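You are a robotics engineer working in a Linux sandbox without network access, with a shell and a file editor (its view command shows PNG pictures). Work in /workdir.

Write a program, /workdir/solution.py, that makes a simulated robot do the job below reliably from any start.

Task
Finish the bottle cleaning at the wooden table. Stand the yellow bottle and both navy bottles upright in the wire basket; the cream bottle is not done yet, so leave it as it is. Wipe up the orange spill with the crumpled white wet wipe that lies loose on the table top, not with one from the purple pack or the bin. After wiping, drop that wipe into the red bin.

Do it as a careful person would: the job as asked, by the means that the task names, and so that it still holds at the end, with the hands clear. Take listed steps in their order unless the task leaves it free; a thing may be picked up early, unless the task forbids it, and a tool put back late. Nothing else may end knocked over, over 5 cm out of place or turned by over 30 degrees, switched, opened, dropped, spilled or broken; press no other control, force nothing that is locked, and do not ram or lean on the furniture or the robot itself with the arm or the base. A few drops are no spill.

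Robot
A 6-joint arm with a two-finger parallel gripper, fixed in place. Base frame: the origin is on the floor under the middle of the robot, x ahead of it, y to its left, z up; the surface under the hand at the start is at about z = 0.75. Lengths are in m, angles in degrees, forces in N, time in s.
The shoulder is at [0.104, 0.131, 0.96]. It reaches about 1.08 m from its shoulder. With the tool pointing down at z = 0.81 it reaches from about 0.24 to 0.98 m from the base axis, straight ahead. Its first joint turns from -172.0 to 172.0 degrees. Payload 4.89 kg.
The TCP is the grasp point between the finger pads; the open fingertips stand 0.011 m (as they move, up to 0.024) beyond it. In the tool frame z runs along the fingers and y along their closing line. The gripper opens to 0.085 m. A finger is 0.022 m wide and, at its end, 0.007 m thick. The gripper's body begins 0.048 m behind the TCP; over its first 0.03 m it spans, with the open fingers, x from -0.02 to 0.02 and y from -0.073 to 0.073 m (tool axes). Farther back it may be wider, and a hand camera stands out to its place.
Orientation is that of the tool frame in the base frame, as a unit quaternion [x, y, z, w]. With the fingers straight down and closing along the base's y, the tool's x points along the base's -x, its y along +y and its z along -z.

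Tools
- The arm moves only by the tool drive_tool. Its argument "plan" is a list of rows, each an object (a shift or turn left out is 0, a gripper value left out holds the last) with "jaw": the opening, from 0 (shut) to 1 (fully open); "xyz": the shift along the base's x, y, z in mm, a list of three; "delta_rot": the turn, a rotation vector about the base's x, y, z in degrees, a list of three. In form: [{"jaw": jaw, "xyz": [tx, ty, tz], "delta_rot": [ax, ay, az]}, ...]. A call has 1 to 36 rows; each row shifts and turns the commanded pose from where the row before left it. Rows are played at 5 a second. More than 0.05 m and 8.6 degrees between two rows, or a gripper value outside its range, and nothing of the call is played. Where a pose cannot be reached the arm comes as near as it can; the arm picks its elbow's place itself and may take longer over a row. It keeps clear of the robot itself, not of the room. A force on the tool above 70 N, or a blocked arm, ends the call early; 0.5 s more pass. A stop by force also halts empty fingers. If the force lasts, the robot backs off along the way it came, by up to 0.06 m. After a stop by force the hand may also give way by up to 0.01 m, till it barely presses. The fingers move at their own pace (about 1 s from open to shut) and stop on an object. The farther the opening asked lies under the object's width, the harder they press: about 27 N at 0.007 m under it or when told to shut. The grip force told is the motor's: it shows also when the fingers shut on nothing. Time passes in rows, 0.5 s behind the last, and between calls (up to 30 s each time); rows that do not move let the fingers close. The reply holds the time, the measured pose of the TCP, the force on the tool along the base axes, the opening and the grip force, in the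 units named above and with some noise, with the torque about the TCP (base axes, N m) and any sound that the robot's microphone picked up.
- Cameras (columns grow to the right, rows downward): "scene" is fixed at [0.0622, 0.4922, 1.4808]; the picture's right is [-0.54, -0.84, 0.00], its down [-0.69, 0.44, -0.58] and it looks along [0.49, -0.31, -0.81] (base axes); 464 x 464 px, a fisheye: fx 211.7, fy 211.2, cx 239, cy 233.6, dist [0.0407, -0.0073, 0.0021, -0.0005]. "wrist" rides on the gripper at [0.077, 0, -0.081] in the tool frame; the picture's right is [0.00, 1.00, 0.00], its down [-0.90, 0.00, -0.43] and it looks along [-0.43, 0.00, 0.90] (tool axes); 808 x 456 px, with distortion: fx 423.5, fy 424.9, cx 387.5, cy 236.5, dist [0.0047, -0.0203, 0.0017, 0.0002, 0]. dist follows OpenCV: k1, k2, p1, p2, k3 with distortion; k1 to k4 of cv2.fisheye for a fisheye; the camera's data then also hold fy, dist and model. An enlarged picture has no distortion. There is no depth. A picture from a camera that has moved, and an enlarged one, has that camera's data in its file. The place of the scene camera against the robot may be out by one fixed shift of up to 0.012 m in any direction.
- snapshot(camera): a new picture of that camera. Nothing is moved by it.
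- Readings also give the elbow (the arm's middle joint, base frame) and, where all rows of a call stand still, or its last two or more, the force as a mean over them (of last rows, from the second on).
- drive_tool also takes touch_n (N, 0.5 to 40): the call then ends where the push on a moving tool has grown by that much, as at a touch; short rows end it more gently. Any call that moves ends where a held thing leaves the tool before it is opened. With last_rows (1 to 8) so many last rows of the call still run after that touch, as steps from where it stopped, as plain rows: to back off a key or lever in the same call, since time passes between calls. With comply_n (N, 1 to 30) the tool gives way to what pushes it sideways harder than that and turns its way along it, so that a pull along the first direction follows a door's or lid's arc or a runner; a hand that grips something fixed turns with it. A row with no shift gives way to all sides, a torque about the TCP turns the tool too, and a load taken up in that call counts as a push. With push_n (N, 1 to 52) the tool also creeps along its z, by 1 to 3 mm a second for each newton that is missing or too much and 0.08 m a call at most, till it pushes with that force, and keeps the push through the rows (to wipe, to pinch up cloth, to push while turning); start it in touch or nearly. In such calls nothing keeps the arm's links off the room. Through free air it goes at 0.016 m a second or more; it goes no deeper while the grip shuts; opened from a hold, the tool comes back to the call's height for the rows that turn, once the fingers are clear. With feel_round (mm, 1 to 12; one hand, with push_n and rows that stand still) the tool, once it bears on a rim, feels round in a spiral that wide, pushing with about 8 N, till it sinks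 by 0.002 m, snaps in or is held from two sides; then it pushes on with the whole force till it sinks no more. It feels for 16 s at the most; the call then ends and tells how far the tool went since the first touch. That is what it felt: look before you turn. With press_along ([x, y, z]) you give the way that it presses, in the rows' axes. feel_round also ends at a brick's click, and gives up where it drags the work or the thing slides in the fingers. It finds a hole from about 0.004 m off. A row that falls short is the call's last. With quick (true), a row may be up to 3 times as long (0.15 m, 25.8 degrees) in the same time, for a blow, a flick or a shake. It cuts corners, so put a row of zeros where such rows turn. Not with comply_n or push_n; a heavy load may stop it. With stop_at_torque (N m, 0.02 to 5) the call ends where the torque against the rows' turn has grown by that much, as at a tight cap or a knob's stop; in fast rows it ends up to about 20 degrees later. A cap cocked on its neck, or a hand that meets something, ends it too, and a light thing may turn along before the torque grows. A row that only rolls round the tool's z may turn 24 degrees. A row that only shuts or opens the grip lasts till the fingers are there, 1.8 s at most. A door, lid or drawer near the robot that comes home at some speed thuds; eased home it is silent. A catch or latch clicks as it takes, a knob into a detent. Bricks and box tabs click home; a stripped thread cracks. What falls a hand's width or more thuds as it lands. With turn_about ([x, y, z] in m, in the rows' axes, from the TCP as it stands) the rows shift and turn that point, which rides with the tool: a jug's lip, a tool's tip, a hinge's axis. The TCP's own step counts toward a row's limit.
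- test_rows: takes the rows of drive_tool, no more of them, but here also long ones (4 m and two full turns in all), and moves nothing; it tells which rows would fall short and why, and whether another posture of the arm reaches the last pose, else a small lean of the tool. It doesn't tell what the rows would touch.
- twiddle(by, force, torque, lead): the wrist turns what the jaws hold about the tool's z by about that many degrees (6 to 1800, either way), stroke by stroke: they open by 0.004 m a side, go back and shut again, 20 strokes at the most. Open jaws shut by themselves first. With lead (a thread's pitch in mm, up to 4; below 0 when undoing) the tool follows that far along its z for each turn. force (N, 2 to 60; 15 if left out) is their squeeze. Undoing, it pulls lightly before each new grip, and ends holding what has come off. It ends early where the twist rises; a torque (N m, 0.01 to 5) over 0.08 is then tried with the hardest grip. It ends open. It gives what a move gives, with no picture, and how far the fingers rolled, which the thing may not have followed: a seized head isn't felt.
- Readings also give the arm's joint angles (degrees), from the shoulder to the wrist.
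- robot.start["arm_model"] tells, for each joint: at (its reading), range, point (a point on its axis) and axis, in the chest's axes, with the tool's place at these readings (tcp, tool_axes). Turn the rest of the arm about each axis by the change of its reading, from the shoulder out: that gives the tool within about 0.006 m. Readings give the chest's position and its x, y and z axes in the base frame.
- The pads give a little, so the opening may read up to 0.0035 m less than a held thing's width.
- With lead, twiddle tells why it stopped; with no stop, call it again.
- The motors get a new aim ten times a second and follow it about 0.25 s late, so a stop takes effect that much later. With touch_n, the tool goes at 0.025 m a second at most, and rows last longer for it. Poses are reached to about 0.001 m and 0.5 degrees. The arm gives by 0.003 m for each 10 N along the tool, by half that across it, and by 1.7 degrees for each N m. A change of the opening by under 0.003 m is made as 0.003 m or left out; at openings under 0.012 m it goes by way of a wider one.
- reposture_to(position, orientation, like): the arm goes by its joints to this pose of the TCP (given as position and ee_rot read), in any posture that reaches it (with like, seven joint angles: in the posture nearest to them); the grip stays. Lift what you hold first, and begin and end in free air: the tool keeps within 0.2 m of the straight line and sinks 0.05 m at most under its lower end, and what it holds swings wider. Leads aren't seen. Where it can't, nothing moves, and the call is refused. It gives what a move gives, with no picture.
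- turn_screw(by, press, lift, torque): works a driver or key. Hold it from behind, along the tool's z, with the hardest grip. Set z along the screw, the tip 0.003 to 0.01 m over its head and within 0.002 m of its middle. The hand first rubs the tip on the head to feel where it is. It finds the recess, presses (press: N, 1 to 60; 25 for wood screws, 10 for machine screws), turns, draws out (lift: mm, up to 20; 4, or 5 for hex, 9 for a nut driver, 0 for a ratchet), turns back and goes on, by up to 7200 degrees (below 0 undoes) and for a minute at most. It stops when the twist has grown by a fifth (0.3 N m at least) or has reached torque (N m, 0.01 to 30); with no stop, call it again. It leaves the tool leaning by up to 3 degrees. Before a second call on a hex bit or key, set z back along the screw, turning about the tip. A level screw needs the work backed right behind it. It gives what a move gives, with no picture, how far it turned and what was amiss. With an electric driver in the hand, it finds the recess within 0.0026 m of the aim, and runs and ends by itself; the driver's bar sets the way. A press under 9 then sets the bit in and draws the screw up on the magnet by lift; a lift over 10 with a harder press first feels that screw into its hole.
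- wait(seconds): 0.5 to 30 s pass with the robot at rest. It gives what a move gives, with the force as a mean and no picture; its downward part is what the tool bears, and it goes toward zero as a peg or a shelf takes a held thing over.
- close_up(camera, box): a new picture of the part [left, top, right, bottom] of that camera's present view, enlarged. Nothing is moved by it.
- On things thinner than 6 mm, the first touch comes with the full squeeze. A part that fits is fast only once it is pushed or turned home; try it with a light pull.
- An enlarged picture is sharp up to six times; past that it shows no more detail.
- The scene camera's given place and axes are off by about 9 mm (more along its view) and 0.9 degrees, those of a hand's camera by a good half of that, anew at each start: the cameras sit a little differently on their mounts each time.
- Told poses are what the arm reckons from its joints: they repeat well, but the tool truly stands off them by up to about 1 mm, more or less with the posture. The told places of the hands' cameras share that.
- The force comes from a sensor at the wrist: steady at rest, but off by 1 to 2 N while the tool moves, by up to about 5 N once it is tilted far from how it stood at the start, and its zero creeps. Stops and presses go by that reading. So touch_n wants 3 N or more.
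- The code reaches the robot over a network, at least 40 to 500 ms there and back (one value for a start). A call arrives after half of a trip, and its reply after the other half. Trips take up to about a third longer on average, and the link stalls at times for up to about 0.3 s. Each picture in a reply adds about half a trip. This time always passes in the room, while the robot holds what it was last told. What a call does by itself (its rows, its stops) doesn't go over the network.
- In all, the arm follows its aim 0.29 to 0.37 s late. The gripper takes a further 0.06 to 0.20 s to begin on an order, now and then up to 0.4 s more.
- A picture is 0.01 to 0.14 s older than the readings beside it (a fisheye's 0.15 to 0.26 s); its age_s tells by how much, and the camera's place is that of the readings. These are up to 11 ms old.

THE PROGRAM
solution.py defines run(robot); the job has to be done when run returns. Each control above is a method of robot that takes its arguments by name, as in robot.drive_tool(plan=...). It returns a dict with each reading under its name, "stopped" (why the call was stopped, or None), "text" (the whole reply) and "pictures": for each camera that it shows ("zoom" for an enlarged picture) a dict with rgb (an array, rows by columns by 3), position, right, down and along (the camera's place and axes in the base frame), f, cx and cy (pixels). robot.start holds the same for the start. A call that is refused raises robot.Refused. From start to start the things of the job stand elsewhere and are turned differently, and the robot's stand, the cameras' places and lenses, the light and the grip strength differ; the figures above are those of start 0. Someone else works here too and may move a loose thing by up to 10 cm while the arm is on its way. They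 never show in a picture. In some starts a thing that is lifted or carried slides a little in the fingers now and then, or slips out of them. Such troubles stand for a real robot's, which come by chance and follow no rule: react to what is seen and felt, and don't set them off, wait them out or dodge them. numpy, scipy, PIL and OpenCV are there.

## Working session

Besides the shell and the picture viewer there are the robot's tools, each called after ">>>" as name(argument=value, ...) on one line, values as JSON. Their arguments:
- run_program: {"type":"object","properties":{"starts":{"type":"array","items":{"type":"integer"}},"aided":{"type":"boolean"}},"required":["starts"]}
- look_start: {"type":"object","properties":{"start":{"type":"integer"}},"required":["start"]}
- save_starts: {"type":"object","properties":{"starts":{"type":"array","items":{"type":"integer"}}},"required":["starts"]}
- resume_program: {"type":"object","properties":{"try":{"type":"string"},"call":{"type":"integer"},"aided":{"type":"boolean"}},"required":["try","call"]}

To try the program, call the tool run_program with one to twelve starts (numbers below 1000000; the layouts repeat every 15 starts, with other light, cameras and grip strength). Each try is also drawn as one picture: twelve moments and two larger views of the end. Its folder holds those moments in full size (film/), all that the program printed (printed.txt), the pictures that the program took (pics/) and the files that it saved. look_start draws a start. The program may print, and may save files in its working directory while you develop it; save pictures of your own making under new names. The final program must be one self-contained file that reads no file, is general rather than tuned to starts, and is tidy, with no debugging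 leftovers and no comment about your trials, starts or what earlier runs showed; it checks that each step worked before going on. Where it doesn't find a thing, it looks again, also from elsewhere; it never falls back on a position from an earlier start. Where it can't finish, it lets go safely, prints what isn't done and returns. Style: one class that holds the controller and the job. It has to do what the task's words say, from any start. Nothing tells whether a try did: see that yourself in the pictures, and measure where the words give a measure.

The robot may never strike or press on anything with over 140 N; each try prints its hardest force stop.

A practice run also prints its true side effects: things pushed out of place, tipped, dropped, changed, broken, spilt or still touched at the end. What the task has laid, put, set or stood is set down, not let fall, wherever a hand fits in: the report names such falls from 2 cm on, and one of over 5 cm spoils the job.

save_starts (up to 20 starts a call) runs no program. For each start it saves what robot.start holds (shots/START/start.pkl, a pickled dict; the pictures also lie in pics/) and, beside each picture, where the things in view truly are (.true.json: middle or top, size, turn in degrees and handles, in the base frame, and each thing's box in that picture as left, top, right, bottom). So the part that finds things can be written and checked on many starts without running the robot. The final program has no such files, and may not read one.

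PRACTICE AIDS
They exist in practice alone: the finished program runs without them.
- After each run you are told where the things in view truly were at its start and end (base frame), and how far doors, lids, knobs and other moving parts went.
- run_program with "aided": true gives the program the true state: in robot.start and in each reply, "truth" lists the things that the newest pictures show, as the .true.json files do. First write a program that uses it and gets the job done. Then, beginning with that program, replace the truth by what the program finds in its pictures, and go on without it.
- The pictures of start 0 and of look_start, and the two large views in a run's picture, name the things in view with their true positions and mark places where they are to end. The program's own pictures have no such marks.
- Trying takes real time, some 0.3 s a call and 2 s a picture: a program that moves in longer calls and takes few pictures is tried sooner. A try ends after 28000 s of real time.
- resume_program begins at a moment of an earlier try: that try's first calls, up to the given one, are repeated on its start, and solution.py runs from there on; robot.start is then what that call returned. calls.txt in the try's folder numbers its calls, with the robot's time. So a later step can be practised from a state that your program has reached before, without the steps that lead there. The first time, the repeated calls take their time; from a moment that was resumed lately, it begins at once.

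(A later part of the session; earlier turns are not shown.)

```bash
cd /workdir && cat src/d_bottles.py src/e_things.py
```

```text
# ---------------------------------------------------------------- finding the bottles

# Cross-sections of the bottles from foot to lid: height, half width, half thickness.
PROFILES = {
    "navy": np.array([[0, 0.029, 0.017], [0.02, 0.0305, 0.019], [0.102, 0.0305, 0.0193], [0.12, 0.0268, 0.018],
                      [0.143, 0.0178, 0.0146], [0.172, 0.0176, 0.0146]]),
    "yellow": np.array([[0, 0.0335, 0.0175], [0.012, 0.0347, 0.0187], [0.08, 0.032, 0.017], [0.135, 0.0322, 0.0148],
                        [0.157, 0.0325, 0.014]]),
    "cream": np.array([[0, 0.032, 0.0185], [0.025, 0.035, 0.0205], [0.075, 0.031, 0.019], [0.105, 0.035, 0.0205],
                       [0.134, 0.032, 0.0185]]),
}
BOTTLE_COUNTS = {"navy": 2, "yellow": 1, "cream": 1}

# A bottle: the middle of its foot and its axes (columns: wide way, thin way, foot to lid).
Bottle = namedtuple("Bottle", "kind foot axes")


def standing(kind, x, y, yaw):
    return Bottle(kind, np.array([x, y, TABLE_Z]), np.column_stack([heading(yaw), heading(yaw + 90), UP]))


def lying(kind, x, y, yaw):
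    """A bottle on its flat side, with its middle over (x, y) and its lid toward the yaw."""
    profile = PROFILES[kind]
    foot = np.array([x, y, TABLE_Z + profile[:, 2].max()]) - heading(yaw) * profile[-1, 0] / 2
    return Bottle(kind, foot, np.column_stack([heading(yaw + 90), UP, heading(yaw)]))


def middle_of(bottle):
    return bottle.foot + bottle.axes[:, 2] * PROFILES[bottle.kind][-1, 0] / 2


def tilt_of(bottle):
    return float(np.degrees(np.arccos(np.clip(bottle.axes[2, 2], -1, 1))))


OVAL = np.sign(heading(np.arange(20) * 18.0)) * np.abs(heading(np.arange(20) * 18.0)) ** 0.9


def bottle_rings(bottle, swell=0.0):
    profile = PROFILES[bottle.kind] + (0, swell, swell)
    profile[[0, -1], 0] += (-swell, swell)
    rings = OVAL * profile[:, None, [1, 2, 0]] + UP * profile[:, None, :1]
    return bottle.foot + rings @ bottle.axes.T


def bottle_evidence(view, kind, others=(), waste_bin=None):
    """Per pixel: 1 for the bottle's colour, -1 for background, 0 where something else may hide the bottle."""
    own = grown(grown(view.colours[kind], 2), -2)
    hiding = np.zeros_like(own)
    for colour in {"navy", "yellow", "cream", "red"} - {kind}:
        hiding |= view.colours[colour]
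    evidence = np.where(own, 1.0, np.where(grown(grown(hiding, -2), 4), 0.0, -1.0)).astype(np.float32)
    for other in others:
        covered = silhouette(view, bottle_rings(other, 0.002))
        evidence[covered & (own if other.kind == kind else ~own)] = 0
    if waste_bin is not None:
        evidence[silhouette(view, block_rings(waste_bin, waste_bin.top - 0.01))] = 0
    return evidence * view.free


def overlap(view, evidence, bottle):
    """The pixels of a bottle's outline that speak for it and against it. Its glossy lid never speaks against."""
    rings = project(view, bottle_rings(bottle))
    if np.isnan(rings).any():
        return 0.0, 0.0
    low = np.maximum(np.floor(rings.min((0, 1))).astype(int), 0)
    high = np.ceil(rings.max((0, 1))).astype(int) + 1
    patch = evidence[low[1]:max(high[1], 0), low[0]:max(high[0], 0)]
    if patch.size == 0:
        return 0.0, 0.0
    canvas = draw_solid(np.zeros(patch.shape, np.uint8), rings, low)
    pro = np.maximum(patch, 0)[canvas > 0].sum()
    lid = bottle.foot + bottle.axes[:, 2] * PROFILES[bottle.kind][-1, 0]
    if (view.place - lid) @ bottle.axes[:, 2] > 0:
        cv2.fillConvexPoly(canvas, np.round((rings[-1] - low) * 16).astype(np.int32), 0, cv2.LINE_8, 4)
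    return float(pro), float(-np.minimum(patch, 0)[canvas > 0].sum())


def tally(views, evidence, bottle):
    """Per view, the areas for and against a bottle, in square metres at the bottle's distance."""
    middle = middle_of(bottle)
    return np.array([np.array(overlap(view, layer, bottle)) * (np.linalg.norm(middle - view.place) / view.lens[0, 0]) ** 2
                     for view, layer in zip(views, evidence)])


def climb(score, start, steps, halvings):
    """A local maximum by compass search: the best parameters and their score."""
    best, steps = np.array(start, float), np.diag(steps).astype(float)
    top = score(best)
    for _ in range(halvings):
        for _ in range(12):
            origin = best
            for step in steps:
                for trial in (best + step, best - step):
                    value = score(trial)
                    if value > top:
                        best, top = trial, value
                        break
            if best is origin:
                break
            trial = 2 * best - origin
            value = score(trial)
            if value > top:
                best, top = trial, value
        steps /= 2
    return best, top


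def fit_bottle(views, evidence, build, starts, steps):
    """The bottle built from parameters that covers its colour best, tried from several starts, and its score."""
    weights = [np.linalg.norm(middle_of(build(*starts[0])) - view.place) for view in views]

    def score(parameters):
        bottle = build(*parameters)
        return sum(weight * np.subtract(*overlap(view, layer, bottle))
                   for view, layer, weight in zip(views, evidence, weights))

    rough = max((climb(score, start, steps, 2) for start in starts), key=lambda result: result[1])
    return build(*climb(score, rough[0], np.divide(steps, 3), 4)[0])


def fit_standing(views, evidence, kind, x, y):
    return fit_bottle(views, evidence, lambda *p: standing(kind, *p), [(x, y, yaw) for yaw in (0, 60, 120)],
                      (0.008, 0.008, 20))


def fit_lying(views, evidence, kind, x, y):
    return fit_bottle(views, evidence, lambda *p: lying(kind, *p), [(x, y, yaw) for yaw in range(0, 360, 60)],
                      (0.016, 0.016, 20))


def displaced(bottle, shift, turn):
    """A bottle shifted, and turned about its middle by a rotation vector."""
    axes = Rotation.from_rotvec(turn, degrees=True).as_matrix() @ bottle.axes
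    return Bottle(bottle.kind, middle_of(bottle) + shift - axes[:, 2] * PROFILES[bottle.kind][-1, 0] / 2, axes)


def fit_leaning(views, evidence, bottle):
    """A bottle in any attitude, sought from a rough guess."""
    turns = [bottle.axes[:, axis] * angle for axis in (0, 1) for angle in (-30, 30)] + [np.zeros(3)]
    return fit_bottle(views, evidence, lambda *p: displaced(bottle, np.array(p[:3]), np.array(p[3:])),
                      [(0, 0, 0, *turn) for turn in turns], (0.012, 0.012, 0.012, 14, 14, 14))


def fit_held(view, bottle, others):
    """A bottle in the jaws as the view shows it: it may have slid, swung or spun between the pads."""
    evidence = bottle_evidence(view, bottle.kind, others)
    tcp, axes = view.pose[:3], tool_axes(view.pose)
    steps = np.array([0.004, 0.004, 4, 15])

    def build(across, along, swing, spin):
        swung, spun = Rotation.from_rotvec([axes[:, 1] * swing, UP * spin], degrees=True).as_matrix()
        foot = tcp + swung @ (bottle.foot - tcp) + axes @ (across, 0, along)
        return Bottle(bottle.kind, foot, swung @ bottle.axes @ spun)

    def score(parameters):
        return np.subtract(*overlap(view, evidence, build(*parameters))) - 150 * np.abs(parameters / steps).sum()

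    starts = [(0, 0, swing, 0) for swing in (0, -15, 15)]
    return build(*max((climb(score, start, steps, 3) for start in starts), key=lambda result: result[1])[0])


def search_bottle(views, evidence, kind, allowed):
    """The best supported bottle of a kind over the allowed points of a grid, standing or fallen; else None."""
    grid, mask = allowed
    height = PROFILES[kind][-1, 0]

    def peak(heights, blur):
        votes = sum(np.maximum(sample(view, layer, grid + UP * z), -0.7)
                    for view, layer in zip(views, evidence) for z in heights)
        return grid.reshape(-1, 3)[np.where(mask, cv2.GaussianBlur(votes, (0, 0), blur), -np.inf).argmax(), :2]

    def net(bottle):
        return np.subtract(*tally(views, evidence, bottle).sum(0))

    coloured = sum((layer > 0).sum() for layer in evidence)
    if coloured < 200:
        return None
    best = fit_standing(views, evidence, kind, *peak(np.linspace(0.02, height - 0.03, 6), 1.0))
    if support(views, evidence, best) < 0.88 and kind != "cream":
        best = max(best, fit_lying(views, evidence, kind, *peak([0.02], 2.5)), key=net)
        if support(views, evidence, best) < 0.88:
            leaning = fit_leaning(views, evidence, best)
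            best = leaning if net(leaning) > 1.15 * net(best) and 9 < tilt_of(leaning) else best
    return best if support(views, evidence, best) > (0.55 if kind == "cream" else 0.7) else None


def support(views, evidence, bottle, least_views=2):
    """The share of a bottle's visible outline that shows its colour; zero if too few views show it."""
    areas = tally(views, evidence, bottle)
    return areas[:, 0].sum() / areas.sum() if (areas[:, 0] > 0.001).sum() >= least_views else 0.0


def refit(views, bottle, others, waste_bin):
    """A bottle fitted anew from where it is thought to be, in the same attitude, and its support."""
    evidence = [bottle_evidence(view, bottle.kind, others, waste_bin) for view in views]
    x, y, _ = middle_of(bottle)
    if tilt_of(bottle) < 1:
        bottle = fit_standing(views, evidence, bottle.kind, x, y)
    elif bottle.axes[2, 1] > 0.9999:
        bottle = fit_lying(views, evidence, bottle.kind, x, y)
    else:
        bottle = fit_leaning(views, evidence, bottle)
    return bottle, support(views, evidence, bottle)


def find_bottles(views, table, waste_bin, known=()):
    """The known bottles and those of the rest that the views show on the table."""
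    grid = table.grid[::2, ::2]
    allowed = grid, grown(table.top, 5)[::2, ::2]
    found = list(known)
    for kind, count in BOTTLE_COUNTS.items():
        for _ in range(count - sum(bottle.kind == kind for bottle in found)):
            evidence = [bottle_evidence(view, kind, found, waste_bin) for view in views]
            bottle = search_bottle(views, evidence, kind, allowed)
            if bottle is None:
                break
            found.append(bottle)
    for k in range(len(known), len(found)):
        found[k] = refit(views, found[k], found[:k] + found[k + 1:], waste_bin)[0]
    return found


def bottle_blocks(bottle):
    """The room that a bottle takes, as obstacles."""
    profile = PROFILES[bottle.kind]
    (height, cap_x, cap_y), (_, half_x, half_y) = profile[-1], profile.max(0)
    if tilt_of(bottle) < 1:
        x, y, yaw = *bottle.foot[:2], bearing(bottle.axes[:, 0])
        shoulder = profile[profile[:, 1] > 0.8 * half_x, 0].max() + 0.008
        return [Block(x, y, yaw, half_x, half_y, half_y, TABLE_Z + shoulder, 0, False),
                Block(x, y, yaw, cap_x, cap_y + 0.003, cap_y, TABLE_Z + height + 0.006, 0, False)]
    rings = bottle_rings(bottle).reshape(-1, 3)
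    (x, y), size, yaw = cv2.minAreaRect(rings[:, :2].astype(np.float32))
    return [Block(x, y, yaw, size[0] / 2, size[1] / 2, 0.008, rings[:, 2].max(), 0, False)]


# ---------------------------------------------------------------- finding the other things

def basket_at(x, y, yaw):
    return Block(x, y, yaw, 0.149, 0.109, 0.025, TABLE_Z + 0.148, 0.135, True)


def bin_at(x, y):
    return Block(x, y, 0, 0.116, 0.116, 0.116, TABLE_Z + 0.242, 0.11, False)


def top_of(block):
    return np.array([block.x, block.y, block.top])


def block_outline(block, z, count=120):
    """Points round a block at the height z."""
    shrink = block.flare * (block.top - z)
    half = np.array([block.half_x, block.half_y]) - shrink
    corner = min(block.corner, half.min())
    arcs = np.vstack([heading(np.linspace(start, start + 90, 10))[:, :2] * corner + np.multiply(half - corner, side)
                      for start, side in zip((0, 90, 180, 270), ((1, 1), (-1, 1), (-1, -1), (1, -1)))])
    loop = np.vstack([arcs, arcs[:1]])
    way = np.r_[0, np.cumsum(np.linalg.norm(np.diff(loop, axis=0), axis=1) + 1e-9)]
    u, v = (np.interp(np.arange(count) * way[-1] / count, way, loop[:, k])[:, None] for k in (0, 1))
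    return (block.x, block.y, z) + u * heading(block.yaw) + v * heading(block.yaw + 90)


def block_rings(block, bottom=TABLE_Z):
    return np.array([block_outline(block, z, 40) for z in (bottom, block.top)])


def vote(views, masks, grid, hidden=()):
    """Per grid point: the share of the views that show the mask there, and how many views show the point at all."""
    shown = [view.free & ~np.any([silhouette(view, rings) for rings in hidden], axis=0) for view in views]
    seen = sum(sample(view, free, grid) for view, free in zip(views, shown))
    hits = sum(sample(view, mask * free, grid) for view, mask, free in zip(views, masks, shown))
    return hits / np.maximum(seen, 0.5), seen


def patches(mask, least):
    """The connected parts of a mask that have at least so many cells, largest first."""
    labels, count = ndimage.label(mask)
    sizes = np.bincount(labels.ravel(), minlength=count + 1)[1:]
    return [labels == k + 1 for k in np.argsort(-sizes) if sizes[k] >= least]


def find_table(views):
    """The table top as a map, and the two walls that it stands against as (outward normal, offset)."""
    grid = level_grid(0.1, 1.3, -1.0, 1.0, 0.004)
    wood = np.max([sample(view, grown(view.colours["wood"] & view.free, -1), grid) for view in views], axis=0) > 0.5
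    parts = patches(grown(grown(wood, -2), 3), 8000)
    if not parts:
        return None
    points, edge = grid[parts[0]], grid[parts[0] & ~grown(parts[0], -1)]

    def wall(facing):
        options = [(normal, np.percentile(points @ normal, 99.9)) for normal in heading(facing + np.arange(-20, 20.1, 0.5))]
        normal, offset = max(options, key=lambda option: (np.abs(edge @ option[0] - option[1]) < 0.005).sum())
        return normal, np.median((edge @ normal)[np.abs(edge @ normal - offset) < 0.008])

    walls = [wall(0), wall(-90)]
    top = grown(grown(np.pad(parts[0], 30), 24), -24)[30:-30, 30:-30]
    top = np.logical_or.accumulate(top[:, ::-1], axis=1)[:, ::-1]
    for normal, offset in walls:
        top &= grid @ normal < offset
    corner = np.linalg.solve([walls[0][0], walls[1][0], UP], [walls[0][1], walls[1][1], TABLE_Z])
    return SimpleNamespace(grid=grid, top=top, walls=walls, corner=corner,
                           inland=ndimage.distance_transform_edt(top) * 0.004)


def table_margin(table, points):
    """How far points lie inside the edge of the table top."""
    cells = np.round((points[..., :2] - table.grid[0, 0, :2]) / 0.004).astype(int)
    cells = np.clip(cells, 0, np.array(table.top.shape) - 1)
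    return table.inland[cells[..., 0], cells[..., 1]]


def find_bin(views):
    """The red bin: the cone that covers most red and least wood."""
    evidence = [(grown(view.colours["red"], -1) * 1.0 - view.colours["wood"]) * view.free for view in views]
    if sum((layer > 0).sum() for layer in evidence) < 3000:
        return None
    evidence = [layer[::2, ::2].astype(np.float32) for layer in evidence]

    def areas(centre):
        rings = block_rings(bin_at(*centre))
        inside = [layer[draw_solid(np.zeros(layer.shape, np.uint8), project(view, rings) / 2) > 0]
                  for view, layer in zip(views, evidence)]
        return np.array([sum((part > 0).sum() for part in inside), sum((part < 0).sum() for part in inside)])

    grid = level_grid(0.1, 1.2, -0.9, 0.9, 0.01)
    votes = sum(sample(view, view.colours["red"] & view.free, grid + UP * z) for view in views for z in (0.05, 0.14, 0.23))
    near = grid.reshape(-1, 3)[cv2.GaussianBlur(votes, (0, 0), 7).argmax(), :2]
    centre, _ = climb(lambda centre: np.subtract(*areas(centre)), near, (0.03, 0.03), 6)
    red, wood = areas(centre)
    return bin_at(*centre) if red > 600 and wood < 0.15 * red else None


def rim_ridges(view, grid):
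    """How much each point of a 2 mm grid at the rim's height looks like thick grey wire."""
    blue = sample(view, view.level + view.blue, grid)
    seen = grown(sample(view, view.free, grid) > 0.99, -3)
    ridge = cv2.morphologyEx(cv2.GaussianBlur(blue, (0, 0), 1.0), cv2.MORPH_TOPHAT, disc(4))
    return np.minimum(ridge, 0.9) * seen, seen


def find_basket(views):
    """The wire basket, by the outline of its rim; else None."""
    step, rim_z = 0.002, basket_at(0, 0, 0).top
    grid = level_grid(0.0, 1.2, -1.0, 0.9, step, rim_z)
    ridges, seen = (sum(layers).astype(np.float32) for layers in zip(*(rim_ridges(view, grid) for view in views)))
    coarse = cv2.GaussianBlur(ridges / np.maximum(seen, 1) ** 0.5, (0, 0), 1.5)[::2, ::2]
    options = []
    for yaw in range(0, 180, 3):
        stencil = np.zeros((97, 97), np.float32)
        cells = np.round(block_outline(basket_at(0, 0, yaw), rim_z, 250)[:, :2] / (2 * step)).astype(int) + 48
        np.add.at(stencil, tuple(cells.T), 1)
        fit = cv2.matchTemplate(coarse, stencil, cv2.TM_CCORR)
        i, j = np.unravel_index(fit.argmax(), fit.shape)
        options.append((fit[i, j], *grid[2 * (i + 48), 2 * (j + 48), :2], yaw))

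    def along_rim(layer, parameters):
        cells = (block_outline(basket_at(*parameters), rim_z, 300) - grid[0, 0])[:, :2] / step
        return ndimage.map_coordinates(layer, cells.T, order=1)

    best, _ = max((climb(lambda p: along_rim(ridges, p).mean(), option[1:], (0.003, 0.003, 1.5), 4)
                   for option in sorted(options)[-4:]), key=lambda result: result[1])
    shown = along_rim(seen, best)
    clearness = along_rim(ridges, best).sum() / max(shown.sum(), 1)
    return basket_at(*best) if (shown > 0.5).mean() > 0.45 and clearness > 0.25 else None


def missing_rim(view, basket):
    """The share of the basket's rim where the view shows bare wood instead."""
    lines = [block_outline(basket._replace(half_x=basket.half_x - inset, half_y=basket.half_y - inset), basket.top, 300)
             for inset in (-0.001, 0.002, 0.005)]
    return (sample(view, grown(view.colours["wood"] & view.free, -1), np.array(lines)) > 0.5).all(0).mean()


def find_pack(views, table):
    """The purple pack of fresh wipes."""
    share, _ = vote(views, [view.colours["purple"] for view in views], table.grid + UP * 0.025)
    parts = patches(grown(grown((share > 0.4) & table.top, 4), -4), 250)
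    if not parts:
        return None
    (x, y), size, yaw = cv2.minAreaRect(table.grid[parts[0]][:, :2].astype(np.float32))
    return Block(x, y, yaw, size[0] / 2 + 0.004, size[1] / 2 + 0.004, 0.01, TABLE_Z + 0.048, 0, False)


def pale_mask(view):
    """Pixels as pale as a wipe, clean or stained."""
    return (view.level > 4.55) & (np.abs(view.blue + 0.14) < 0.27) & (view.red > -0.12) & (view.red < 0.1 - 0.4 * np.minimum(view.blue, 0.1))


def find_wipe(views, table, hidden):
    """The points of the loose wipe on the table top; hidden lists the solids that are not it."""
    grid = level_grid(0.15, 1.2, -0.9, 0.9, 0.003, TABLE_Z + 0.012)
    share, seen = vote(views, [pale_mask(view) for view in views], grid, hidden)
    mask = (share > 0.7) & (seen > min(len(views), 2) - 0.2) & (table_margin(table, grid) > 0.012)
    parts = [part for part in patches(grown(grown(mask, -2), 2), 110) if part.sum() < 2800]
    return grid[parts[0]] if parts else None


def orange_map(views, grid, hidden):
    """How much more orange than the wood round it each grid point looks in most views, and how much lighter."""
    tints, lights = [], []
    for view in views:
        covered = np.any([silhouette(view, rings) for rings in hidden], axis=0)
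        bare = sample(view, view.colours["wood"] & view.free & ~covered, grid) > 0.99
        weight = cv2.GaussianBlur(bare.astype(np.float32), (0, 0), 25) + 1e-6
        for layers, image in ((tints, view.red + 0.42 * view.blue), (lights, view.level + view.red)):
            value = sample(view, image, grid)
            layers.append(np.ma.array(value - cv2.GaussianBlur(value * bare, (0, 0), 25) / weight, mask=~bare))
    return (np.ma.median(np.ma.array(layers), axis=0).filled(0).astype(np.float32) for layers in (tints, lights))


def find_spill(views, table, hidden):
    """The points of the orange spill."""
    grid = level_grid(0.15, 1.2, -0.9, 0.9, 0.003)
    tint, light = orange_map(views, grid, hidden)
    mask = (tint > 0.05) & (light > 0.17) & (table_margin(table, grid) > 0.01)
    parts = patches(grown(grown(grown(mask, -1), 3), -2), 50)
    return grid[max(parts, key=lambda part: (tint * light)[part].sum())] if parts else None


def find_residue(views, spill, hidden):
    """The points round a wiped spill that are still orange, or that no view shows; None if there are none to speak of."""
    x, y, _ = spill.mean(0)
    grid = level_grid(x - 0.12, x + 0.12, y - 0.12, y + 0.12, 0.003)
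    tint, light = orange_map(views, grid, hidden)
    apart = np.linalg.norm(grid[:, :, None] - spill, axis=-1).min(-1)
    _, seen = vote(views, [view.free for view in views], grid, hidden)
    mask = grown(grown((tint > 0.055) & (light > 0.08), -1), 1) & (apart < 0.03) | (seen < 0.5) & (apart < 0.003)
    return grid[mask] if mask.sum() > 6 else None


def find_hollow(view, waste_bin):
    """The middle and the heading of the darkest strip near the middle of the bin: a hollow among the old wipes."""
    strip = level_grid(-0.06, 0.061, -0.012, 0.0121, 0.004, 0.0)

    def brightness(way):
        aside, turn = way
        points = top_of(waste_bin) + strip[..., :1] * heading(turn) + (strip[..., 1:2] + aside) * heading(turn + 90)
        return sample(view, np.where(view.free, np.exp(view.level), 150), points).mean() * (1 + 8 * abs(aside))

    aside, turn = min(product(np.arange(-0.02, 0.021, 0.005), range(0, 180, 10)), key=brightness)
    return top_of(waste_bin) + aside * heading(turn + 90), turn


def changed_area(before, after, waste_bin):
    """The area within the bin's rim whose brightness differs between two views from the same place."""
    grid = level_grid(-0.1, 0.1, -0.1, 0.1, 0.002, 0.0)
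    inside = np.linalg.norm(grid, axis=-1) < 0.1
    old, new = (cv2.GaussianBlur(sample(view, view.level, grid + top_of(waste_bin)), (0, 0), 1.5) for view in (before, after))
    change = new - old - np.median((new - old)[inside])
    return (inside & (np.abs(change) > 0.25)).sum() * 0.002 ** 2
```

```bash
cd /workdir && cat src/f_plan.py
```

```text
# ---------------------------------------------------------------- planning

CAMERA = np.array([0.077, 0.0, -0.081])
SIGHT = np.array([-0.334, 0.0, 0.943])
GRIP_HEIGHTS = {"navy": 0.162, "yellow": 0.137}

# Grips on a standing bottle: the closing direction from its wide way, how far off its middle, and a cost.
# The tab and hinge of a lid lie the thin way, which matters on the small navy lids.
CLOSINGS = {
    "navy": [(skew, 0.0, 0.014 * (abs(skew) / 60) ** 3) for skew in range(-90, 90, 10)],
    "yellow": [(90 + skew, off, 0.0004 * abs(skew) + 0.3 * off) for skew in range(-24, 25, 8) for off in (0, 0.01, 0.018)] +
              [(0, 0.0, 0.016)],
}


def eased(start, goal, step=0.04, turn=7.5):
    """The rows of a straight move that starts and ends slowly."""
    way = goal - start
    count = int(max(np.linalg.norm(way[:3]) / step, np.hypot(way[3], way[4]) / turn)) + 4
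    speeds = np.minimum(np.minimum(np.arange(1, count + 1), np.arange(count, 0, -1)), 3)
    return start + way * (np.cumsum(speeds) / speeds.sum())[:, None]


def steady(start, goal, step):
    """The rows of a straight move at an even pace."""
    return np.linspace(start, goal, int(np.linalg.norm(goal[:3] - start[:3]) / step) + 2)[1:]


def leg_gaps(gaps, starts, ends, count=6):
    """The least gap along each of several straight legs."""
    return gaps(np.linspace(starts, ends, count).reshape(-1, 5)).reshape(count, -1).min(0)


def route_cost(gaps, route):
    """The length of a route, with a heavy toll where it passes close to things; infinite where it is blocked."""
    ways = np.diff(route, axis=0)
    lengths = np.maximum(np.linalg.norm(ways[:, :3], axis=1), np.hypot(ways[:, 3], ways[:, 4]) * 0.004)
    gap = gaps(np.vstack([np.linspace(a, b, int(length / 0.015) + 2) for a, b, length in zip(route, route[1:], lengths)]))
    if gap.min() < min(0.005, gap[0] - 0.002, gap[-1] - 0.002) or gap[1:].min() == -1:
        return np.inf
    return lengths.sum() + 0.08 * len(lengths) + 8 * np.maximum(0.035 - gap, 0).sum()


def plan_route(gaps, start, goal, keep_lean):
    """The poses of the cheapest clear route to a goal, tried straight, over the top and by detours; else None."""
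    def raised(pose, z, inward):
        return shifted(pose, UP * max(z - pose[2], 0) - heading(bearing(pose[:3] - SHOULDER)) * inward)

    routes = [[start, goal]]
    for z, inward in product(max(start[2], goal[2]) + np.array([0.01, 0.05, 0.12, 0.2]), (0.0, 0.07)):
        first, last = raised(start, z, inward), raised(goal, z, 0)
        routes += [[start, first, goal], [start, last, goal], [start, first, last, goal],
                   [start, raised(start, start[2] + 0.06, inward), last, goal]]
    costs = [route_cost(gaps, np.array(route)) for route in routes[:1]]
    if costs[0] > 1.2 * route_cost(lambda poses: np.ones(len(poses)), np.array(routes[0])):
        costs += [route_cost(gaps, np.array(route)) for route in routes[1:]]
    chance = np.random.default_rng(0)
    while len(routes) < 400 and min(costs) > len(routes) / 14:
        via = start + (goal - start) * chance.uniform(0, 1, 5)
        via[:3] = chance.uniform((0.35, -0.4, 1.05), (0.8, 0.3, 1.35))
        via[4] *= 1 if keep_lean else chance.uniform(0, 1)
        turned = np.r_[via[:3], goal[3], via[4]]
        middle = [via] if chance.random() < 0.6 else [np.r_[via[:3], start[3], via[4]], turned]
        first = raised(start, start[2] + chance.uniform(0, 0.2), chance.uniform(0, 0.1))
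        last = raised(goal, goal[2] + chance.uniform(0, 0.15), chance.uniform(0, 0.05))
        routes.append([start] + [first] * (chance.random() < 0.6) + middle + [last] * (chance.random() < 0.6) + [goal])
        costs.append(route_cost(gaps, np.array(routes[-1])))
    return routes[int(np.argmin(costs))][1:] if np.isfinite(min(costs)) else None


def viewpoints(target, distance, sight, aside):
    """Poses that show a target so far aside in the picture, and how far each is from the wanted distance and sight."""
    turn, lean, stretch = np.array(list(product(range(-180, 180, 15), range(-40, 41, 10), (1, 1.15, 1.35, 1.6, 2)))).T
    poses = np.column_stack([np.zeros((len(turn), 3)), turn, lean])
    axes = tool_axes(poses)
    rays = axes @ (SIGHT + (0, aside, 0)) / np.hypot(1, aside)
    poses[:, :3] = target - rays * (distance * stretch)[:, None] - axes @ CAMERA
    return unwound(poses), 2 * np.arccos(np.clip(rays @ sight, -1, 1)) + 1.5 * (stretch - 1)


def sight_line(toward, slant):
    """The direction toward a bearing, slanted from straight down."""
    return tool_axes([0, 0, 0, toward, slant])[:, 2]


def gripped(bottle, pose):
    """A bottle in the frame of the tool."""
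    axes = tool_axes(pose)
    return Bottle(bottle.kind, (bottle.foot - pose[:3]) @ axes, axes.T @ bottle.axes)


def carried(held, pose):
    """A bottle that is given in the frame of the tool, in the base frame."""
    axes = tool_axes(pose)
    return Bottle(held.kind, pose[:3] + axes @ held.foot, axes @ held.axes)


def bottle_spheres(bottle):
    profile = PROFILES[bottle.kind]
    heights = np.linspace(0.012, profile[-1, 0] - 0.012, 7)
    wide, thin = (np.interp(heights, profile[:, 0], profile[:, k]) for k in (1, 2))
    centres = [np.column_stack([side * (wide - thin), 0 * heights, heights]) for side in (-1, 1)]
    return np.column_stack([bottle.foot + np.vstack(centres) @ bottle.axes.T, np.tile(thin + 0.002, 2)])


def backed_off(poses, rise=0.06):
    """Poses drawn back along the fingers until they are higher by so much."""
    fingers = tool_axes(poses)[..., 2]
    return shifted(poses, fingers * rise / fingers[..., 2:])


def grasp_options(bottle):
    """Ways to grip a bottle: the pose, the pose to come in from, the width to be held, the opening and a cost."""
    profile, axis = PROFILES[bottle.kind], bottle.axes[:, 2]
    if tilt_of(bottle) < 12:
        ways = [(GRIP_HEIGHTS[bottle.kind], off * np.sign(lean), bearing(bottle.axes[:, 0]) + skew + side, lean,
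                 cost + 0.00015 * abs(lean) + 0.00005 * lean)
                for (skew, off, cost), side, lean in product(CLOSINGS[bottle.kind], (-90, 90), range(-50, 51, 10))]
    else:
        ways = [(height, 0, bearing(-axis) + 90 - 90 * side, side * lean,
                 0.0002 * abs(tilt_of(bottle) / 2 - lean) + 0.15 * abs(height - 0.1))
                for height, side, lean in product((0.05, 0.075, 0.1, 0.125), (-1, 1), range(-45, 56, 5))]
    height, off, turn, lean, cost = np.array(ways).T
    poses = np.column_stack([np.zeros((len(ways), 3)), turn, lean])
    axes = tool_axes(poses)
    sections = np.column_stack([np.interp(height, profile[:, 0], profile[:, k]) for k in (1, 2)])
    width = 2 * np.linalg.norm(sections * (axes[..., 1] @ bottle.axes[:, :2]), axis=1)
    pad = tip_length(width)[:, None] - 0.019
    poses[:, :3] = bottle.foot + axis * height[:, None] - heading(turn) * off[:, None] - axes[..., 2] * pad
    fingertip = poses[:, 2] + axes[:, 2, 2] * tip_length(width) - np.abs(axes[:, 2, 0]) * 0.011
    poses[:, 2] += np.maximum(TABLE_Z + 0.009 - fingertip, 0)
    poses = unwound(poses)
    entries = backed_off(poses, 0.06 if tilt_of(bottle) < 12 else 0.09)
    return [SimpleNamespace(pose=poses[k], entry=entries[k], width=width[k], cost=cost[k] + 0.4 * (0.03 - spare),
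                            opening=min(np.ceil((width[k] + spare) / 0.004) * 0.004, FULL_OPENING))
            for k in range(len(ways)) for spare in (0.03, 0.013)]


def upright_lean(held):
    """The lean of the hand at which a held bottle is upright."""
    return float(np.degrees(np.arctan2(-held.axes[0, 2], -held.axes[2, 2])))


def settled(bottle):
    """A bottle as it comes to rest on the table when it is let go."""
    x, y, _ = middle_of(bottle)
    if tilt_of(bottle) < 45:
        return standing(bottle.kind, x, y, bearing(bottle.axes[:, 0]))
    return lying(bottle.kind, x, y, bearing(bottle.axes[:, 2]))


def resting_poses(held, lean, spots):
    """For every spot and heading, the pose at which a held bottle rests with its middle over the spot."""
    poses = []
    for turn in range(-180, 180, 15):
        bottle = carried(held, np.array([0, 0, 0, turn, lean]))
        base = np.r_[middle_of(bottle)[:2], bottle_rings(bottle)[..., 2].min()]
        poses += [np.r_[spot - base, turn, lean] for spot in spots]
    return unwound(poses)


def basket_spots(basket):
    """Places on the basket's floor, and how much each is in the way of further bottles."""
    along, across = np.array(list(product((-0.08, -0.055, -0.025, 0, 0.025, 0.055, 0.08), (-0.04, -0.02, 0, 0.02, 0.04)))).T
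    spots = (basket.x, basket.y, TABLE_Z + 0.005) + along[:, None] * heading(basket.yaw) + across[:, None] * heading(basket.yaw + 90)
    return spots, 0.1 * (0.09 - np.hypot(along, across))


def pinch_place(wipe):
    """Where to pinch the wipe with these points, and the heading of its length there."""
    def near(centre, radius):
        return wipe[np.linalg.norm(wipe - centre, axis=1) < radius]

    middle = near(wipe[np.linalg.norm(wipe - wipe.mean(0), axis=1).argmin()], 0.03).mean(0)
    return middle, bearing(np.linalg.eigh(np.cov(near(middle, 0.055)[:, :2].T))[1][:, 1])


def raster(spill, toward, margin, spacing):
    """The corners of to-and-fro strokes along a heading that cover a spill's points with a margin."""
    along, across = spill @ heading(toward), spill @ heading(toward + 90)
    low, high = across.min() - margin, across.max() + margin
    corners = []
    for count, lane in enumerate(np.linspace(low, high, int((high - low) / spacing) + 2)):
        part = along[np.abs(across - lane) < margin + spacing]
        ends = (part.min() - margin, part.max() + margin) if len(part) else ()
        corners += [end * heading(toward) + lane * heading(toward + 90) for end in ends[::1 if count % 2 else -1]]
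    return np.array(corners)
```

```bash
cd /workdir && sed -n 1,420p src/g_job.py
```

```text
# ---------------------------------------------------------------- the job

OVERVIEW_POSES = np.array([[0.42, -0.15, 1.36, 0, -25], [0.5, 0.1, 1.36, 50, -12], [0.5, -0.12, 1.36, -55, -5],
                           [0.68, -0.02, 1.26, 0, 0]])
# Further looks at the table: the target's way back from the far wall and from the right wall, and the line of sight.
TABLE_LOOKS = [(0.14, 0.3, -25, 35), (0.14, 0.62, 20, 35), (0.2, 0.45, -50, 20), (0.2, 0.75, -20, 20),
               (0.6, 0.25, -60, 15), (0.6, 0.65, 60, 15), (0.12, 0.2, 0, 30), (0.6, 0.95, 80, 20)]
GOALS = ("stand in the basket", "stand on the table", "lay on the table")
ABOVE_BOTTLES = TABLE_Z + 0.18
NO_FLOOR = 0.0
PINCH_OPENING = 0.068
HANGING_WIPE = np.array([[-0.035, 0, 0.03, 0.025], [0, 0, 0.05, 0.025], [0.035, 0, 0.03, 0.025]])
WIPE_BOUNDS = np.array([[(x, y, z) for x in (-0.08, 0.08) for y in (-0.028, 0.028)] for z in (0.0, 0.1)])


class BottleCleaning:
    """Drives the arm through the job. A step that goes wrong raises RuntimeError and is tried again."""

    def __init__(self, robot):
        self.robot = robot
        self.read(robot.start)
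        self.mount = self.table = self.basket = self.bin = self.pack = self.wipe = self.spill = None
        self.bottles = []
        self.held = self.bin_before = None
        self.has_wipe = self.surveyed = False

    # ---- moving

    def read(self, reply):
        """Take the tool's state from a reply, and tell why the call stopped."""
        self.axes = Rotation.from_quat(reply["ee_rot"]).as_matrix()
        turn = bearing(self.axes[:, 1]) - 90
        lean = np.degrees(np.arctan2(self.axes[:, 2] @ heading(turn), -self.axes[2, 2]))
        self.pose = unwound(np.r_[reply["position"], turn, lean])[0]
        self.opening = reply["opening"]
        return reply.get("stopped")

    def play(self, poses, **options):
        """Drive through poses, one for each row, and tell why the arm stopped early."""
        for first in range(0, len(poses), 36):
            part = poses[first:first + 36]
            shifts = np.diff(np.vstack([self.pose[:3], part[:, :3]]), axis=0) * 1000
            frames = Rotation.from_matrix(np.concatenate([[self.axes], tool_axes(part)]))
            turns = (frames[1:] * frames[:-1].inv()).as_rotvec(degrees=True)
            plan = [{"xyz": shift.tolist(), "delta_rot": turn.tolist()} for shift, turn in zip(shifts, turns)]
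            stopped = self.read(self.robot.drive_tool(plan=plan, **options))
            if stopped and "left the tool" in stopped:
                self.held, self.has_wipe = None, False
                raise RuntimeError("what the hand held has slipped out")
            if stopped:
                return stopped
        return None

    def move(self, goal, step=0.04):
        """Go straight to a pose through free air."""
        while len(eased(self.pose, goal, step)) > 36:
            self.move((self.pose + goal) / 2, step)
        stopped = self.play(eased(self.pose, goal, step))
        if stopped or np.linalg.norm(self.pose[:3] - goal[:3]) > 0.012:
            raise RuntimeError(f"a move ended early ({stopped})")

    def feel(self, goal, step, force=4.0):
        """Go straight toward a pose until something is touched, and tell whether it was."""
        stopped = self.play(steady(self.pose, goal, step), touch_n=force)
        if stopped and "force" not in stopped:
            raise RuntimeError(f"a move ended early ({stopped})")
        return stopped is not None

    def set_jaws(self, opening):
        jaw = float(np.clip(opening / FULL_OPENING, 0, 1))
        self.read(self.robot.drive_tool(plan=[{"jaw": jaw}, {}, {}]))

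    def hand(self, opening, held):
        """The spheres that cover the hand and its load."""
        load = [] if held is None else [bottle_spheres(held)]
        return np.vstack([hand_spheres(opening)] + load + [HANGING_WIPE] * self.has_wipe)

    def blocks(self, without=None):
        blocks = [block for block in (self.basket, self.bin, self.pack) if block is not None]
        return blocks + [block for bottle in self.others(without) for block in bottle_blocks(bottle)]

    def gaps(self, floor, hand=None, without=None):
        """The clearance at poses as a function, for the present hand or another one, leaving out one bottle."""
        hand = self.hand(self.opening, self.held) if hand is None else hand
        blocks, walls = self.blocks(without), self.table.walls if self.table else []
        return lambda poses: clearance(poses, hand, blocks, walls, floor)

    def travel(self, goal, floor=None):
        """Go to a pose by a clear route; an empty hand stays above the height of the bottles."""
        if floor is None:
            floor = ABOVE_BOTTLES if self.held is None else TABLE_Z
        route = plan_route(self.gaps(floor), self.pose, goal, self.held is not None)
        if route is None:
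            raise RuntimeError("there is no clear route")
        for pose in route:
            self.move(pose)

    def rise(self, without=None):
        """Draw the hand up from among the things, the clearest way; it may be round one bottle."""
        hand = self.hand(self.opening, self.held)
        lack = ABOVE_BOTTLES + 0.03 - (self.pose[2] + hand[:, :3] @ self.axes[2] - hand[:, 3]).min()
        if lack > 0.01:
            inward = heading(bearing(SHOULDER - self.pose[:3]))
            goals = np.array([shifted(self.pose, lack * (UP + slope * inward)) for slope in (0, 0.25, 0.6)] +
                             [backed_off(self.pose, lack)])
            room = leg_gaps(self.gaps(NO_FLOOR, without=without), self.pose + 0.15 * (goals - self.pose), goals, 10)
            self.move(goals[np.minimum(room, 0.02).argmax()], 0.02)

    # ---- looking

    def take_view(self):
        """A picture from here. A held bottle is measured in it, since it may have slid, and then masked out."""
        view = make_view(self.robot.snapshot(camera="wrist")["pictures"]["wrist"], self.pose, self.opening, self.mount)
        if self.held is not None:
            bottle = fit_held(view, carried(self.held, self.pose), self.bottles)
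            self.held = gripped(bottle, self.pose)
            view.free &= ~silhouette(view, bottle_rings(bottle, 0.004))
        if self.has_wipe:
            view.free &= ~silhouette(view, self.pose[:3] + WIPE_BOUNDS @ self.axes.T)
        return view

    def look_from(self, pose, floor=None):
        self.travel(pose, floor)
        return self.take_view()

    def look_at(self, target, distance, sight, aside=0.0):
        """A view of a target from about this distance and along about this line of sight."""
        poses, costs = viewpoints(target, distance, sight, aside)
        costs += np.abs(poses[:, 3] - self.pose[3]) / 400
        costs[self.gaps(ABOVE_BOTTLES)(poses) < 0.025] = np.inf
        if not np.isfinite(costs.min()):
            raise RuntimeError("there is no place to look from")
        return self.look_from(poses[costs.argmin()])

    def solids(self):
        """The outlines of the things that hide the table."""
        blocks = [block_rings(block) for block in (self.bin, self.pack) if block is not None]
        return blocks + [bottle_rings(bottle, 0.005) for bottle in self.bottles]

    def survey(self):
        """Find all things anew, looking from further places while any is missing."""
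        views = [self.look_from(pose) for pose in OVERVIEW_POSES]
        if self.table is None:
            self.mount = calibrate_mount(views)
            views = [with_mount(view, self.mount) for view in views]
            self.table = find_table(views)
        if self.table is None:
            raise RuntimeError("the table is not in view")
        self.bin = find_bin(views) or self.bin
        ahead, left = self.table.walls[0][0], -self.table.walls[1][0]
        for count, (back, aside, toward, slant) in enumerate(TABLE_LOOKS):
            target = self.table.corner - ahead * back + left * aside + UP * 0.06
            views.append(self.look_at(target, 0.5, sight_line(toward, slant)))
            if count % 2 and self.find_things(views):
                break
        self.surveyed = True

    def find_things(self, views):
        """Find the things in the views, and tell whether all are there."""
        self.bin = find_bin(views) or self.bin
        self.basket = find_basket(views)
        self.pack = find_pack(views, self.table) or self.pack
        self.bottles = find_bottles(views, self.table, self.bin)
        if not self.has_wipe:
            self.wipe = find_wipe(views, self.table, self.solids())
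        if self.spill is None:
            self.spill = find_spill(views, self.table, self.solids())
        things = (self.bin, self.basket, self.wipe, self.spill)
        return len(self.bottles) == sum(BOTTLE_COUNTS.values()) and all(thing is not None for thing in things)

    def others(self, bottle):
        return [other for other in self.bottles if other is not bottle]

    def check_scene(self, view):
        """Make sure that the basket and the bottles in a view are where they were."""
        if self.basket is not None and missing_rim(view, self.basket) > 0.06:
            raise RuntimeError("the basket is not where it was")
        for bottle in self.bottles:
            pro, contra = tally([view], [bottle_evidence(view, bottle.kind, self.others(bottle), self.bin)], bottle)[0]
            if contra > 0.0012 and pro < contra:
                raise RuntimeError(f"a {bottle.kind} bottle is not where it was")

    def measure(self, bottle, views):
        """Fit a bottle anew to close views."""
        self.check_scene(views[-1])
        better, share = refit(views, bottle, self.others(bottle), self.bin)
        if share < 0.75:
            raise RuntimeError(f"the views of a {bottle.kind} bottle disagree")
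        self.bottles = self.others(bottle) + [better]
        return better

    # ---- the bottles

    def in_basket(self, bottle):
        return self.basket is not None and outline_distance(middle_of(bottle), self.basket) < -0.02

    def loose_bottles(self):
        return [bottle for bottle in self.bottles
                if bottle.kind != "cream" and not (self.in_basket(bottle) and tilt_of(bottle) < 8)]

    def grasps(self, bottle):
        """The grasps of a bottle that the hand has room for, best first."""
        options = grasp_options(bottle)
        for opening in {option.opening for option in options}:
            group = [option for option in options if option.opening == opening]
            poses = np.array([option.pose for option in group])
            gaps = self.gaps(NO_FLOOR, hand_spheres(opening), bottle)
            room = np.minimum(leg_gaps(gaps, poses, np.array([option.entry for option in group])),
                              gaps(shifted(poses, UP * 0.03)))
            stretch = np.maximum(35 - solve_arm(poses)[0][:, 2], 0)
            for option, gap, strain in zip(group, room, stretch):
                option.cost += 0.0003 * strain - min(gap, 0.025) if gap > 0.004 else np.inf
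        return sorted((option for option in options if option.cost < 1), key=lambda option: option.cost)

    def table_spots(self, without):
        """Free places on the table, and how cramped or far out each is."""
        spots = self.table.grid[::10, ::10].reshape(-1, 3)
        room = np.min([table_margin(self.table, spots) - 0.02] +
                      [outline_distance(spots, block) for block in self.blocks(without)] +
                      [np.linalg.norm(spots[:, None] - points[::10], axis=-1).min(1)
                       for points in (self.wipe, self.spill) if points is not None], axis=0)
        costs = 0.1 * np.abs(np.linalg.norm((spots - SHOULDER)[:, :2], axis=1) - 0.62) - 0.4 * np.minimum(room, 0.13)
        best = np.argsort(np.where(room > 0.04, costs, np.inf))[:min(30, max((room > 0.04).sum(), 1))]
        return spots[best], costs[best]

    def placement(self, held, width, goal, without=None):
        """The best pose to set a held bottle down for a goal (see GOALS), and its cost; else None."""
        lean = upright_lean(held)
        lean -= np.sign(lean) * 90 * (goal == "lay on the table")
        spots, costs = basket_spots(self.basket) if goal == "stand in the basket" else self.table_spots(without)
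        poses = resting_poses(held, lean, spots)
        costs = np.tile(costs, len(poses) // len(spots)) + 0.00002 * np.abs(poses[:, 3] - self.pose[3])
        gaps = self.gaps(NO_FLOOR, self.hand(min(width + 0.022, FULL_OPENING), held), without)
        best = np.argsort(costs - np.minimum(gaps(poses), 0.025))[:40]
        room = leg_gaps(gaps, poses[best], shifted(poses[best], UP * 0.18), 10)
        costs = np.where((room > 0.006) & (abs(lean) < 60), costs[best] - np.minimum(room, 0.025), np.inf)
        return (poses[best[costs.argmin()]], costs.min()) if np.isfinite(costs.min()) else None

    def choose_grasp(self, bottle):
        """A grasp and a goal for a bottle: the basket if it can be, or else a step toward it."""
        by_lean = {}
        for grasp in self.grasps(bottle):
            by_lean.setdefault(round(upright_lean(gripped(bottle, grasp.pose))), grasp)
        for goal in GOALS:
            rated = []
            for lean, grasp in by_lean.items():
                if len(rated) < 3 and (abs(lean) < 57) != (goal == "lay on the table"):
                    place = self.placement(gripped(bottle, grasp.pose), grasp.width, goal, bottle)
                    rated += [(grasp.cost + place[1], grasp)] if place else []
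            if rated:
                return min(rated, key=lambda entry: entry[0])[1], goal
        raise RuntimeError(f"the hand has no room at a {bottle.kind} bottle")

    def pick_bottle(self, bottle):
        """Measure a bottle from close by, grip it and lift it; the goal that the grasp allows is returned."""
        middle = middle_of(bottle)
        toward, views = bearing(middle - SHOULDER), []
        for side in sorted((-35, 35), key=lambda side: abs(toward + side - self.pose[3])):
            views.append(self.look_at(middle, 0.3, sight_line(toward + side, 35)))
            self.check_scene(views[-1])
        bottle = self.measure(bottle, views)
        grasp, goal = self.choose_grasp(bottle)
        self.set_jaws(grasp.opening)
        bottle = self.measure(bottle, views + [self.look_from(grasp.entry, TABLE_Z)])
        grasp = min(grasp_options(bottle),
                    key=lambda option: np.abs((option.pose - grasp.pose) * (1, 1, 1, 0.004, 0.01)).sum())
        self.move(grasp.pose + 0.7 * (grasp.entry - grasp.pose))
        if self.feel(grasp.pose, 0.005):
            raise RuntimeError("the hand met something on its way to a bottle")
        self.set_jaws(0)
        if self.opening < 0.02:
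            self.set_jaws(grasp.opening)
            raise RuntimeError("the jaws did not close on the bottle")
        self.held, self.bottles = gripped(bottle, self.pose), self.others(bottle)
        self.move(shifted(self.pose, UP * 0.03), 0.015)
        if self.in_basket(bottle) or tilt_of(bottle) > 12:
            self.rise()
        return goal

    def set_down(self, goal):
        """Carry the held bottle to its goal, lower it until it rests, let go and see that it stays."""
        for _ in range(4):
            held = self.held
            place = self.placement(held, self.opening, goal)
            if place is None:
                raise RuntimeError(f"there is no room to {goal}")
            view = self.look_from(shifted(place[0], UP * 0.18))
            if self.surveyed:
                self.check_scene(view)
            if np.linalg.norm(self.held.foot - held.foot) < 0.008:
                break
        pose = place[0]
        if self.feel(shifted(pose, UP * 0.025), 0.005) or not self.feel(shifted(pose, -UP * 0.02), 0.0015):
            raise RuntimeError("the bottle did not come to rest where it should")
        bottle = settled(carried(self.held, self.pose))
        self.set_jaws(self.opening + 0.022)
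        self.held = None
        self.bottles.append(bottle)
        self.rise(bottle)
        if self.surveyed:
            self.check_scene(self.take_view())

    def stow_bottles(self):
        for _ in range(8):
            if not self.loose_bottles():
                break
            costs = [min([grasp.cost for grasp in self.grasps(bottle)], default=1) for bottle in self.loose_bottles()]
            self.set_down(self.pick_bottle(self.loose_bottles()[int(np.argmin(costs))]))
        if sum(bottle.kind != "cream" for bottle in self.bottles) < 3 or self.loose_bottles():
            raise RuntimeError("not all bottles are in the basket")

    # ---- the wipe

    def clearest(self, paths, costs, hand, place):
        """Of several paths of the hand, the one that has most room at least cost."""
        gaps = self.gaps(NO_FLOOR, hand)
        room = np.array([gaps(path).min() for path in paths])
        if room.max() < 0.004:
            raise RuntimeError(f"the hand has no room at {place}")
        return paths[np.where(room < 0.004, np.inf, costs - np.minimum(room, 0.05)).argmin()]

    def touch_table(self, pose):
        """Lower the fingers to a pose where they should meet the table."""
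        if self.feel(shifted(pose, UP * 0.025), 0.005) or not self.feel(shifted(pose, -UP * 0.01), 0.0015):
            raise RuntimeError("the fingers did not meet the table where they should")

    def check_wipe(self, view):
        """Make sure that nothing in a view has moved, the wipe included."""
        self.check_scene(view)
        share, seen = vote([view], [grown(pale_mask(view), 3)], self.wipe[None], self.solids())
        if share.sum() < 0.65 * seen.sum():
            raise RuntimeError("the wipe is not where it was")

    def check_pinch(self):
        self.has_wipe = self.opening > 0.0007
        if not self.has_wipe:
            raise RuntimeError("the wipe is not between the fingers")

    def take_wipe(self):
        """Pinch the wipe across its middle and lift it."""
        if self.wipe is None:
            raise RuntimeError("the wipe is nowhere on the table")
        self.set_jaws(PINCH_OPENING)
        views = [self.look_at(self.wipe.mean(0), 0.35, -UP)]
        self.check_wipe(views[0])
        middle, length = pinch_place(self.wipe)
        side, skew, lean = np.array(list(product((0, 180), (0, -15, 15, -30, 30, 90), (0, -10, 10)))).T
        poses = unwound([np.r_[middle[:2], TABLE_Z + 0.016, way] for way in zip(length + side + skew, lean)])
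        costs = 0.0003 * np.abs(skew) + 0.002 * np.abs(lean) + 0.00002 * np.abs(poses[:, 3] - self.pose[3])
        descents = np.linspace(poses, shifted(poses, UP * 0.2), 8, axis=1)
        pose = self.clearest(descents, costs, hand_spheres(PINCH_OPENING), "the wipe")[0]
        self.travel(shifted(pose, UP * 0.2))
        self.move(shifted(pose, UP * 0.11))
        views.append(self.take_view())
        self.check_wipe(views[1])
        wipe = find_wipe(views, self.table, self.solids())
        if wipe is not None and np.linalg.norm(pinch_place(wipe)[0] - middle) < 0.02:
            pose[:2] = pinch_place(wipe)[0][:2]
        self.move(shifted(pose, UP * 0.07))
        self.touch_table(pose)
        self.move(shifted(self.pose, UP * 0.012))
        self.set_jaws(0)
        self.move(shifted(self.pose, UP * 0.09), 0.02)
        self.check_pinch()

    def scrub(self, spill):
        """Press the wipe on the table and take it to and fro over the points of a spill."""
        turn, lean = np.array(list(product(range(-180, 180, 15), (0, -10, 10, -20, 20)))).T
        paths = []
        for way in zip(turn, lean):
            corners = raster(spill, way[0] + 90, 0.009, 0.011) - tool_axes([0, 0, 0, *way])[:, 2] * 0.027
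            poses = unwound([np.r_[corner[:2], TABLE_Z + 0.027, way] for corner in corners])
            poses[:, 3] = poses[0, 3]
            paths.append(np.vstack([shifted(poses[:1], UP * 0.09), poses]))
        costs = 0.003 * np.abs(lean) + 0.00005 * np.abs([path[0, 3] - self.pose[3] for path in paths])
        hover, *corners = self.clearest(paths, costs, hand_spheres(0), "the spill")
        self.travel(hover, TABLE_Z)
        self.check_pinch()
        self.touch_table(corners[0])
        rows = np.vstack([steady(a, b, 0.01) for a, b in zip(corners, corners[1:])])
        rows[:, 2] = self.pose[2]
        stopped = self.play(rows, push_n=6, press_along=[0, 0, -1])
        if stopped:
            raise RuntimeError(f"a stroke ended early ({stopped})")
        self.rise()
        self.check_pinch()

    def wipe_spill(self):
        """Wipe over the spill, and again over whatever is left of it."""
        if self.spill is None or self.bin is None:
            raise RuntimeError("the spill or the bin is not to be seen")
        if self.bin_before is None:
            self.bin_before = self.look_at(top_of(self.bin), 0.35, -UP)
        left = self.spill
        for _ in range(4):
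            if not self.has_wipe:
                self.take_wipe()
            self.scrub(left)
            views = [self.look_at(self.spill.mean(0), 0.32, sight_line(toward, 12), 0.55) for toward in (-90, 90)]
            left = find_residue(views, self.spill, self.solids())
            if left is None:
                return
        raise RuntimeError("some of the spill stays on the table")

    def drop_wipe(self):
        """Let the wipe go low over the deepest hollow in the bin."""
        view = self.look_at(top_of(self.bin), 0.35, -UP, 0.55)
        waste_bin = find_bin([view])
        if waste_bin is None or np.linalg.norm(top_of(waste_bin) - top_of(self.bin)) > 0.025:
            raise RuntimeError("the bin is not where it was")
        middle, length = find_hollow(view, waste_bin)
        poses = unwound([np.r_[middle[:2], self.bin.top + 0.03, length + side, 0] for side in (0, 180)])
        pose = min(poses, key=lambda pose: abs(pose[3] - bearing(middle - SHOULDER)))
        self.travel(shifted(pose, UP * 0.09))
        self.check_pinch()
        self.feel(pose, 0.005, 3.0)
        self.set_jaws(0.05)
        self.has_wipe = False
        self.move(shifted(pose, UP * 0.12), 0.02)
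        self.set_jaws(FULL_OPENING)
```

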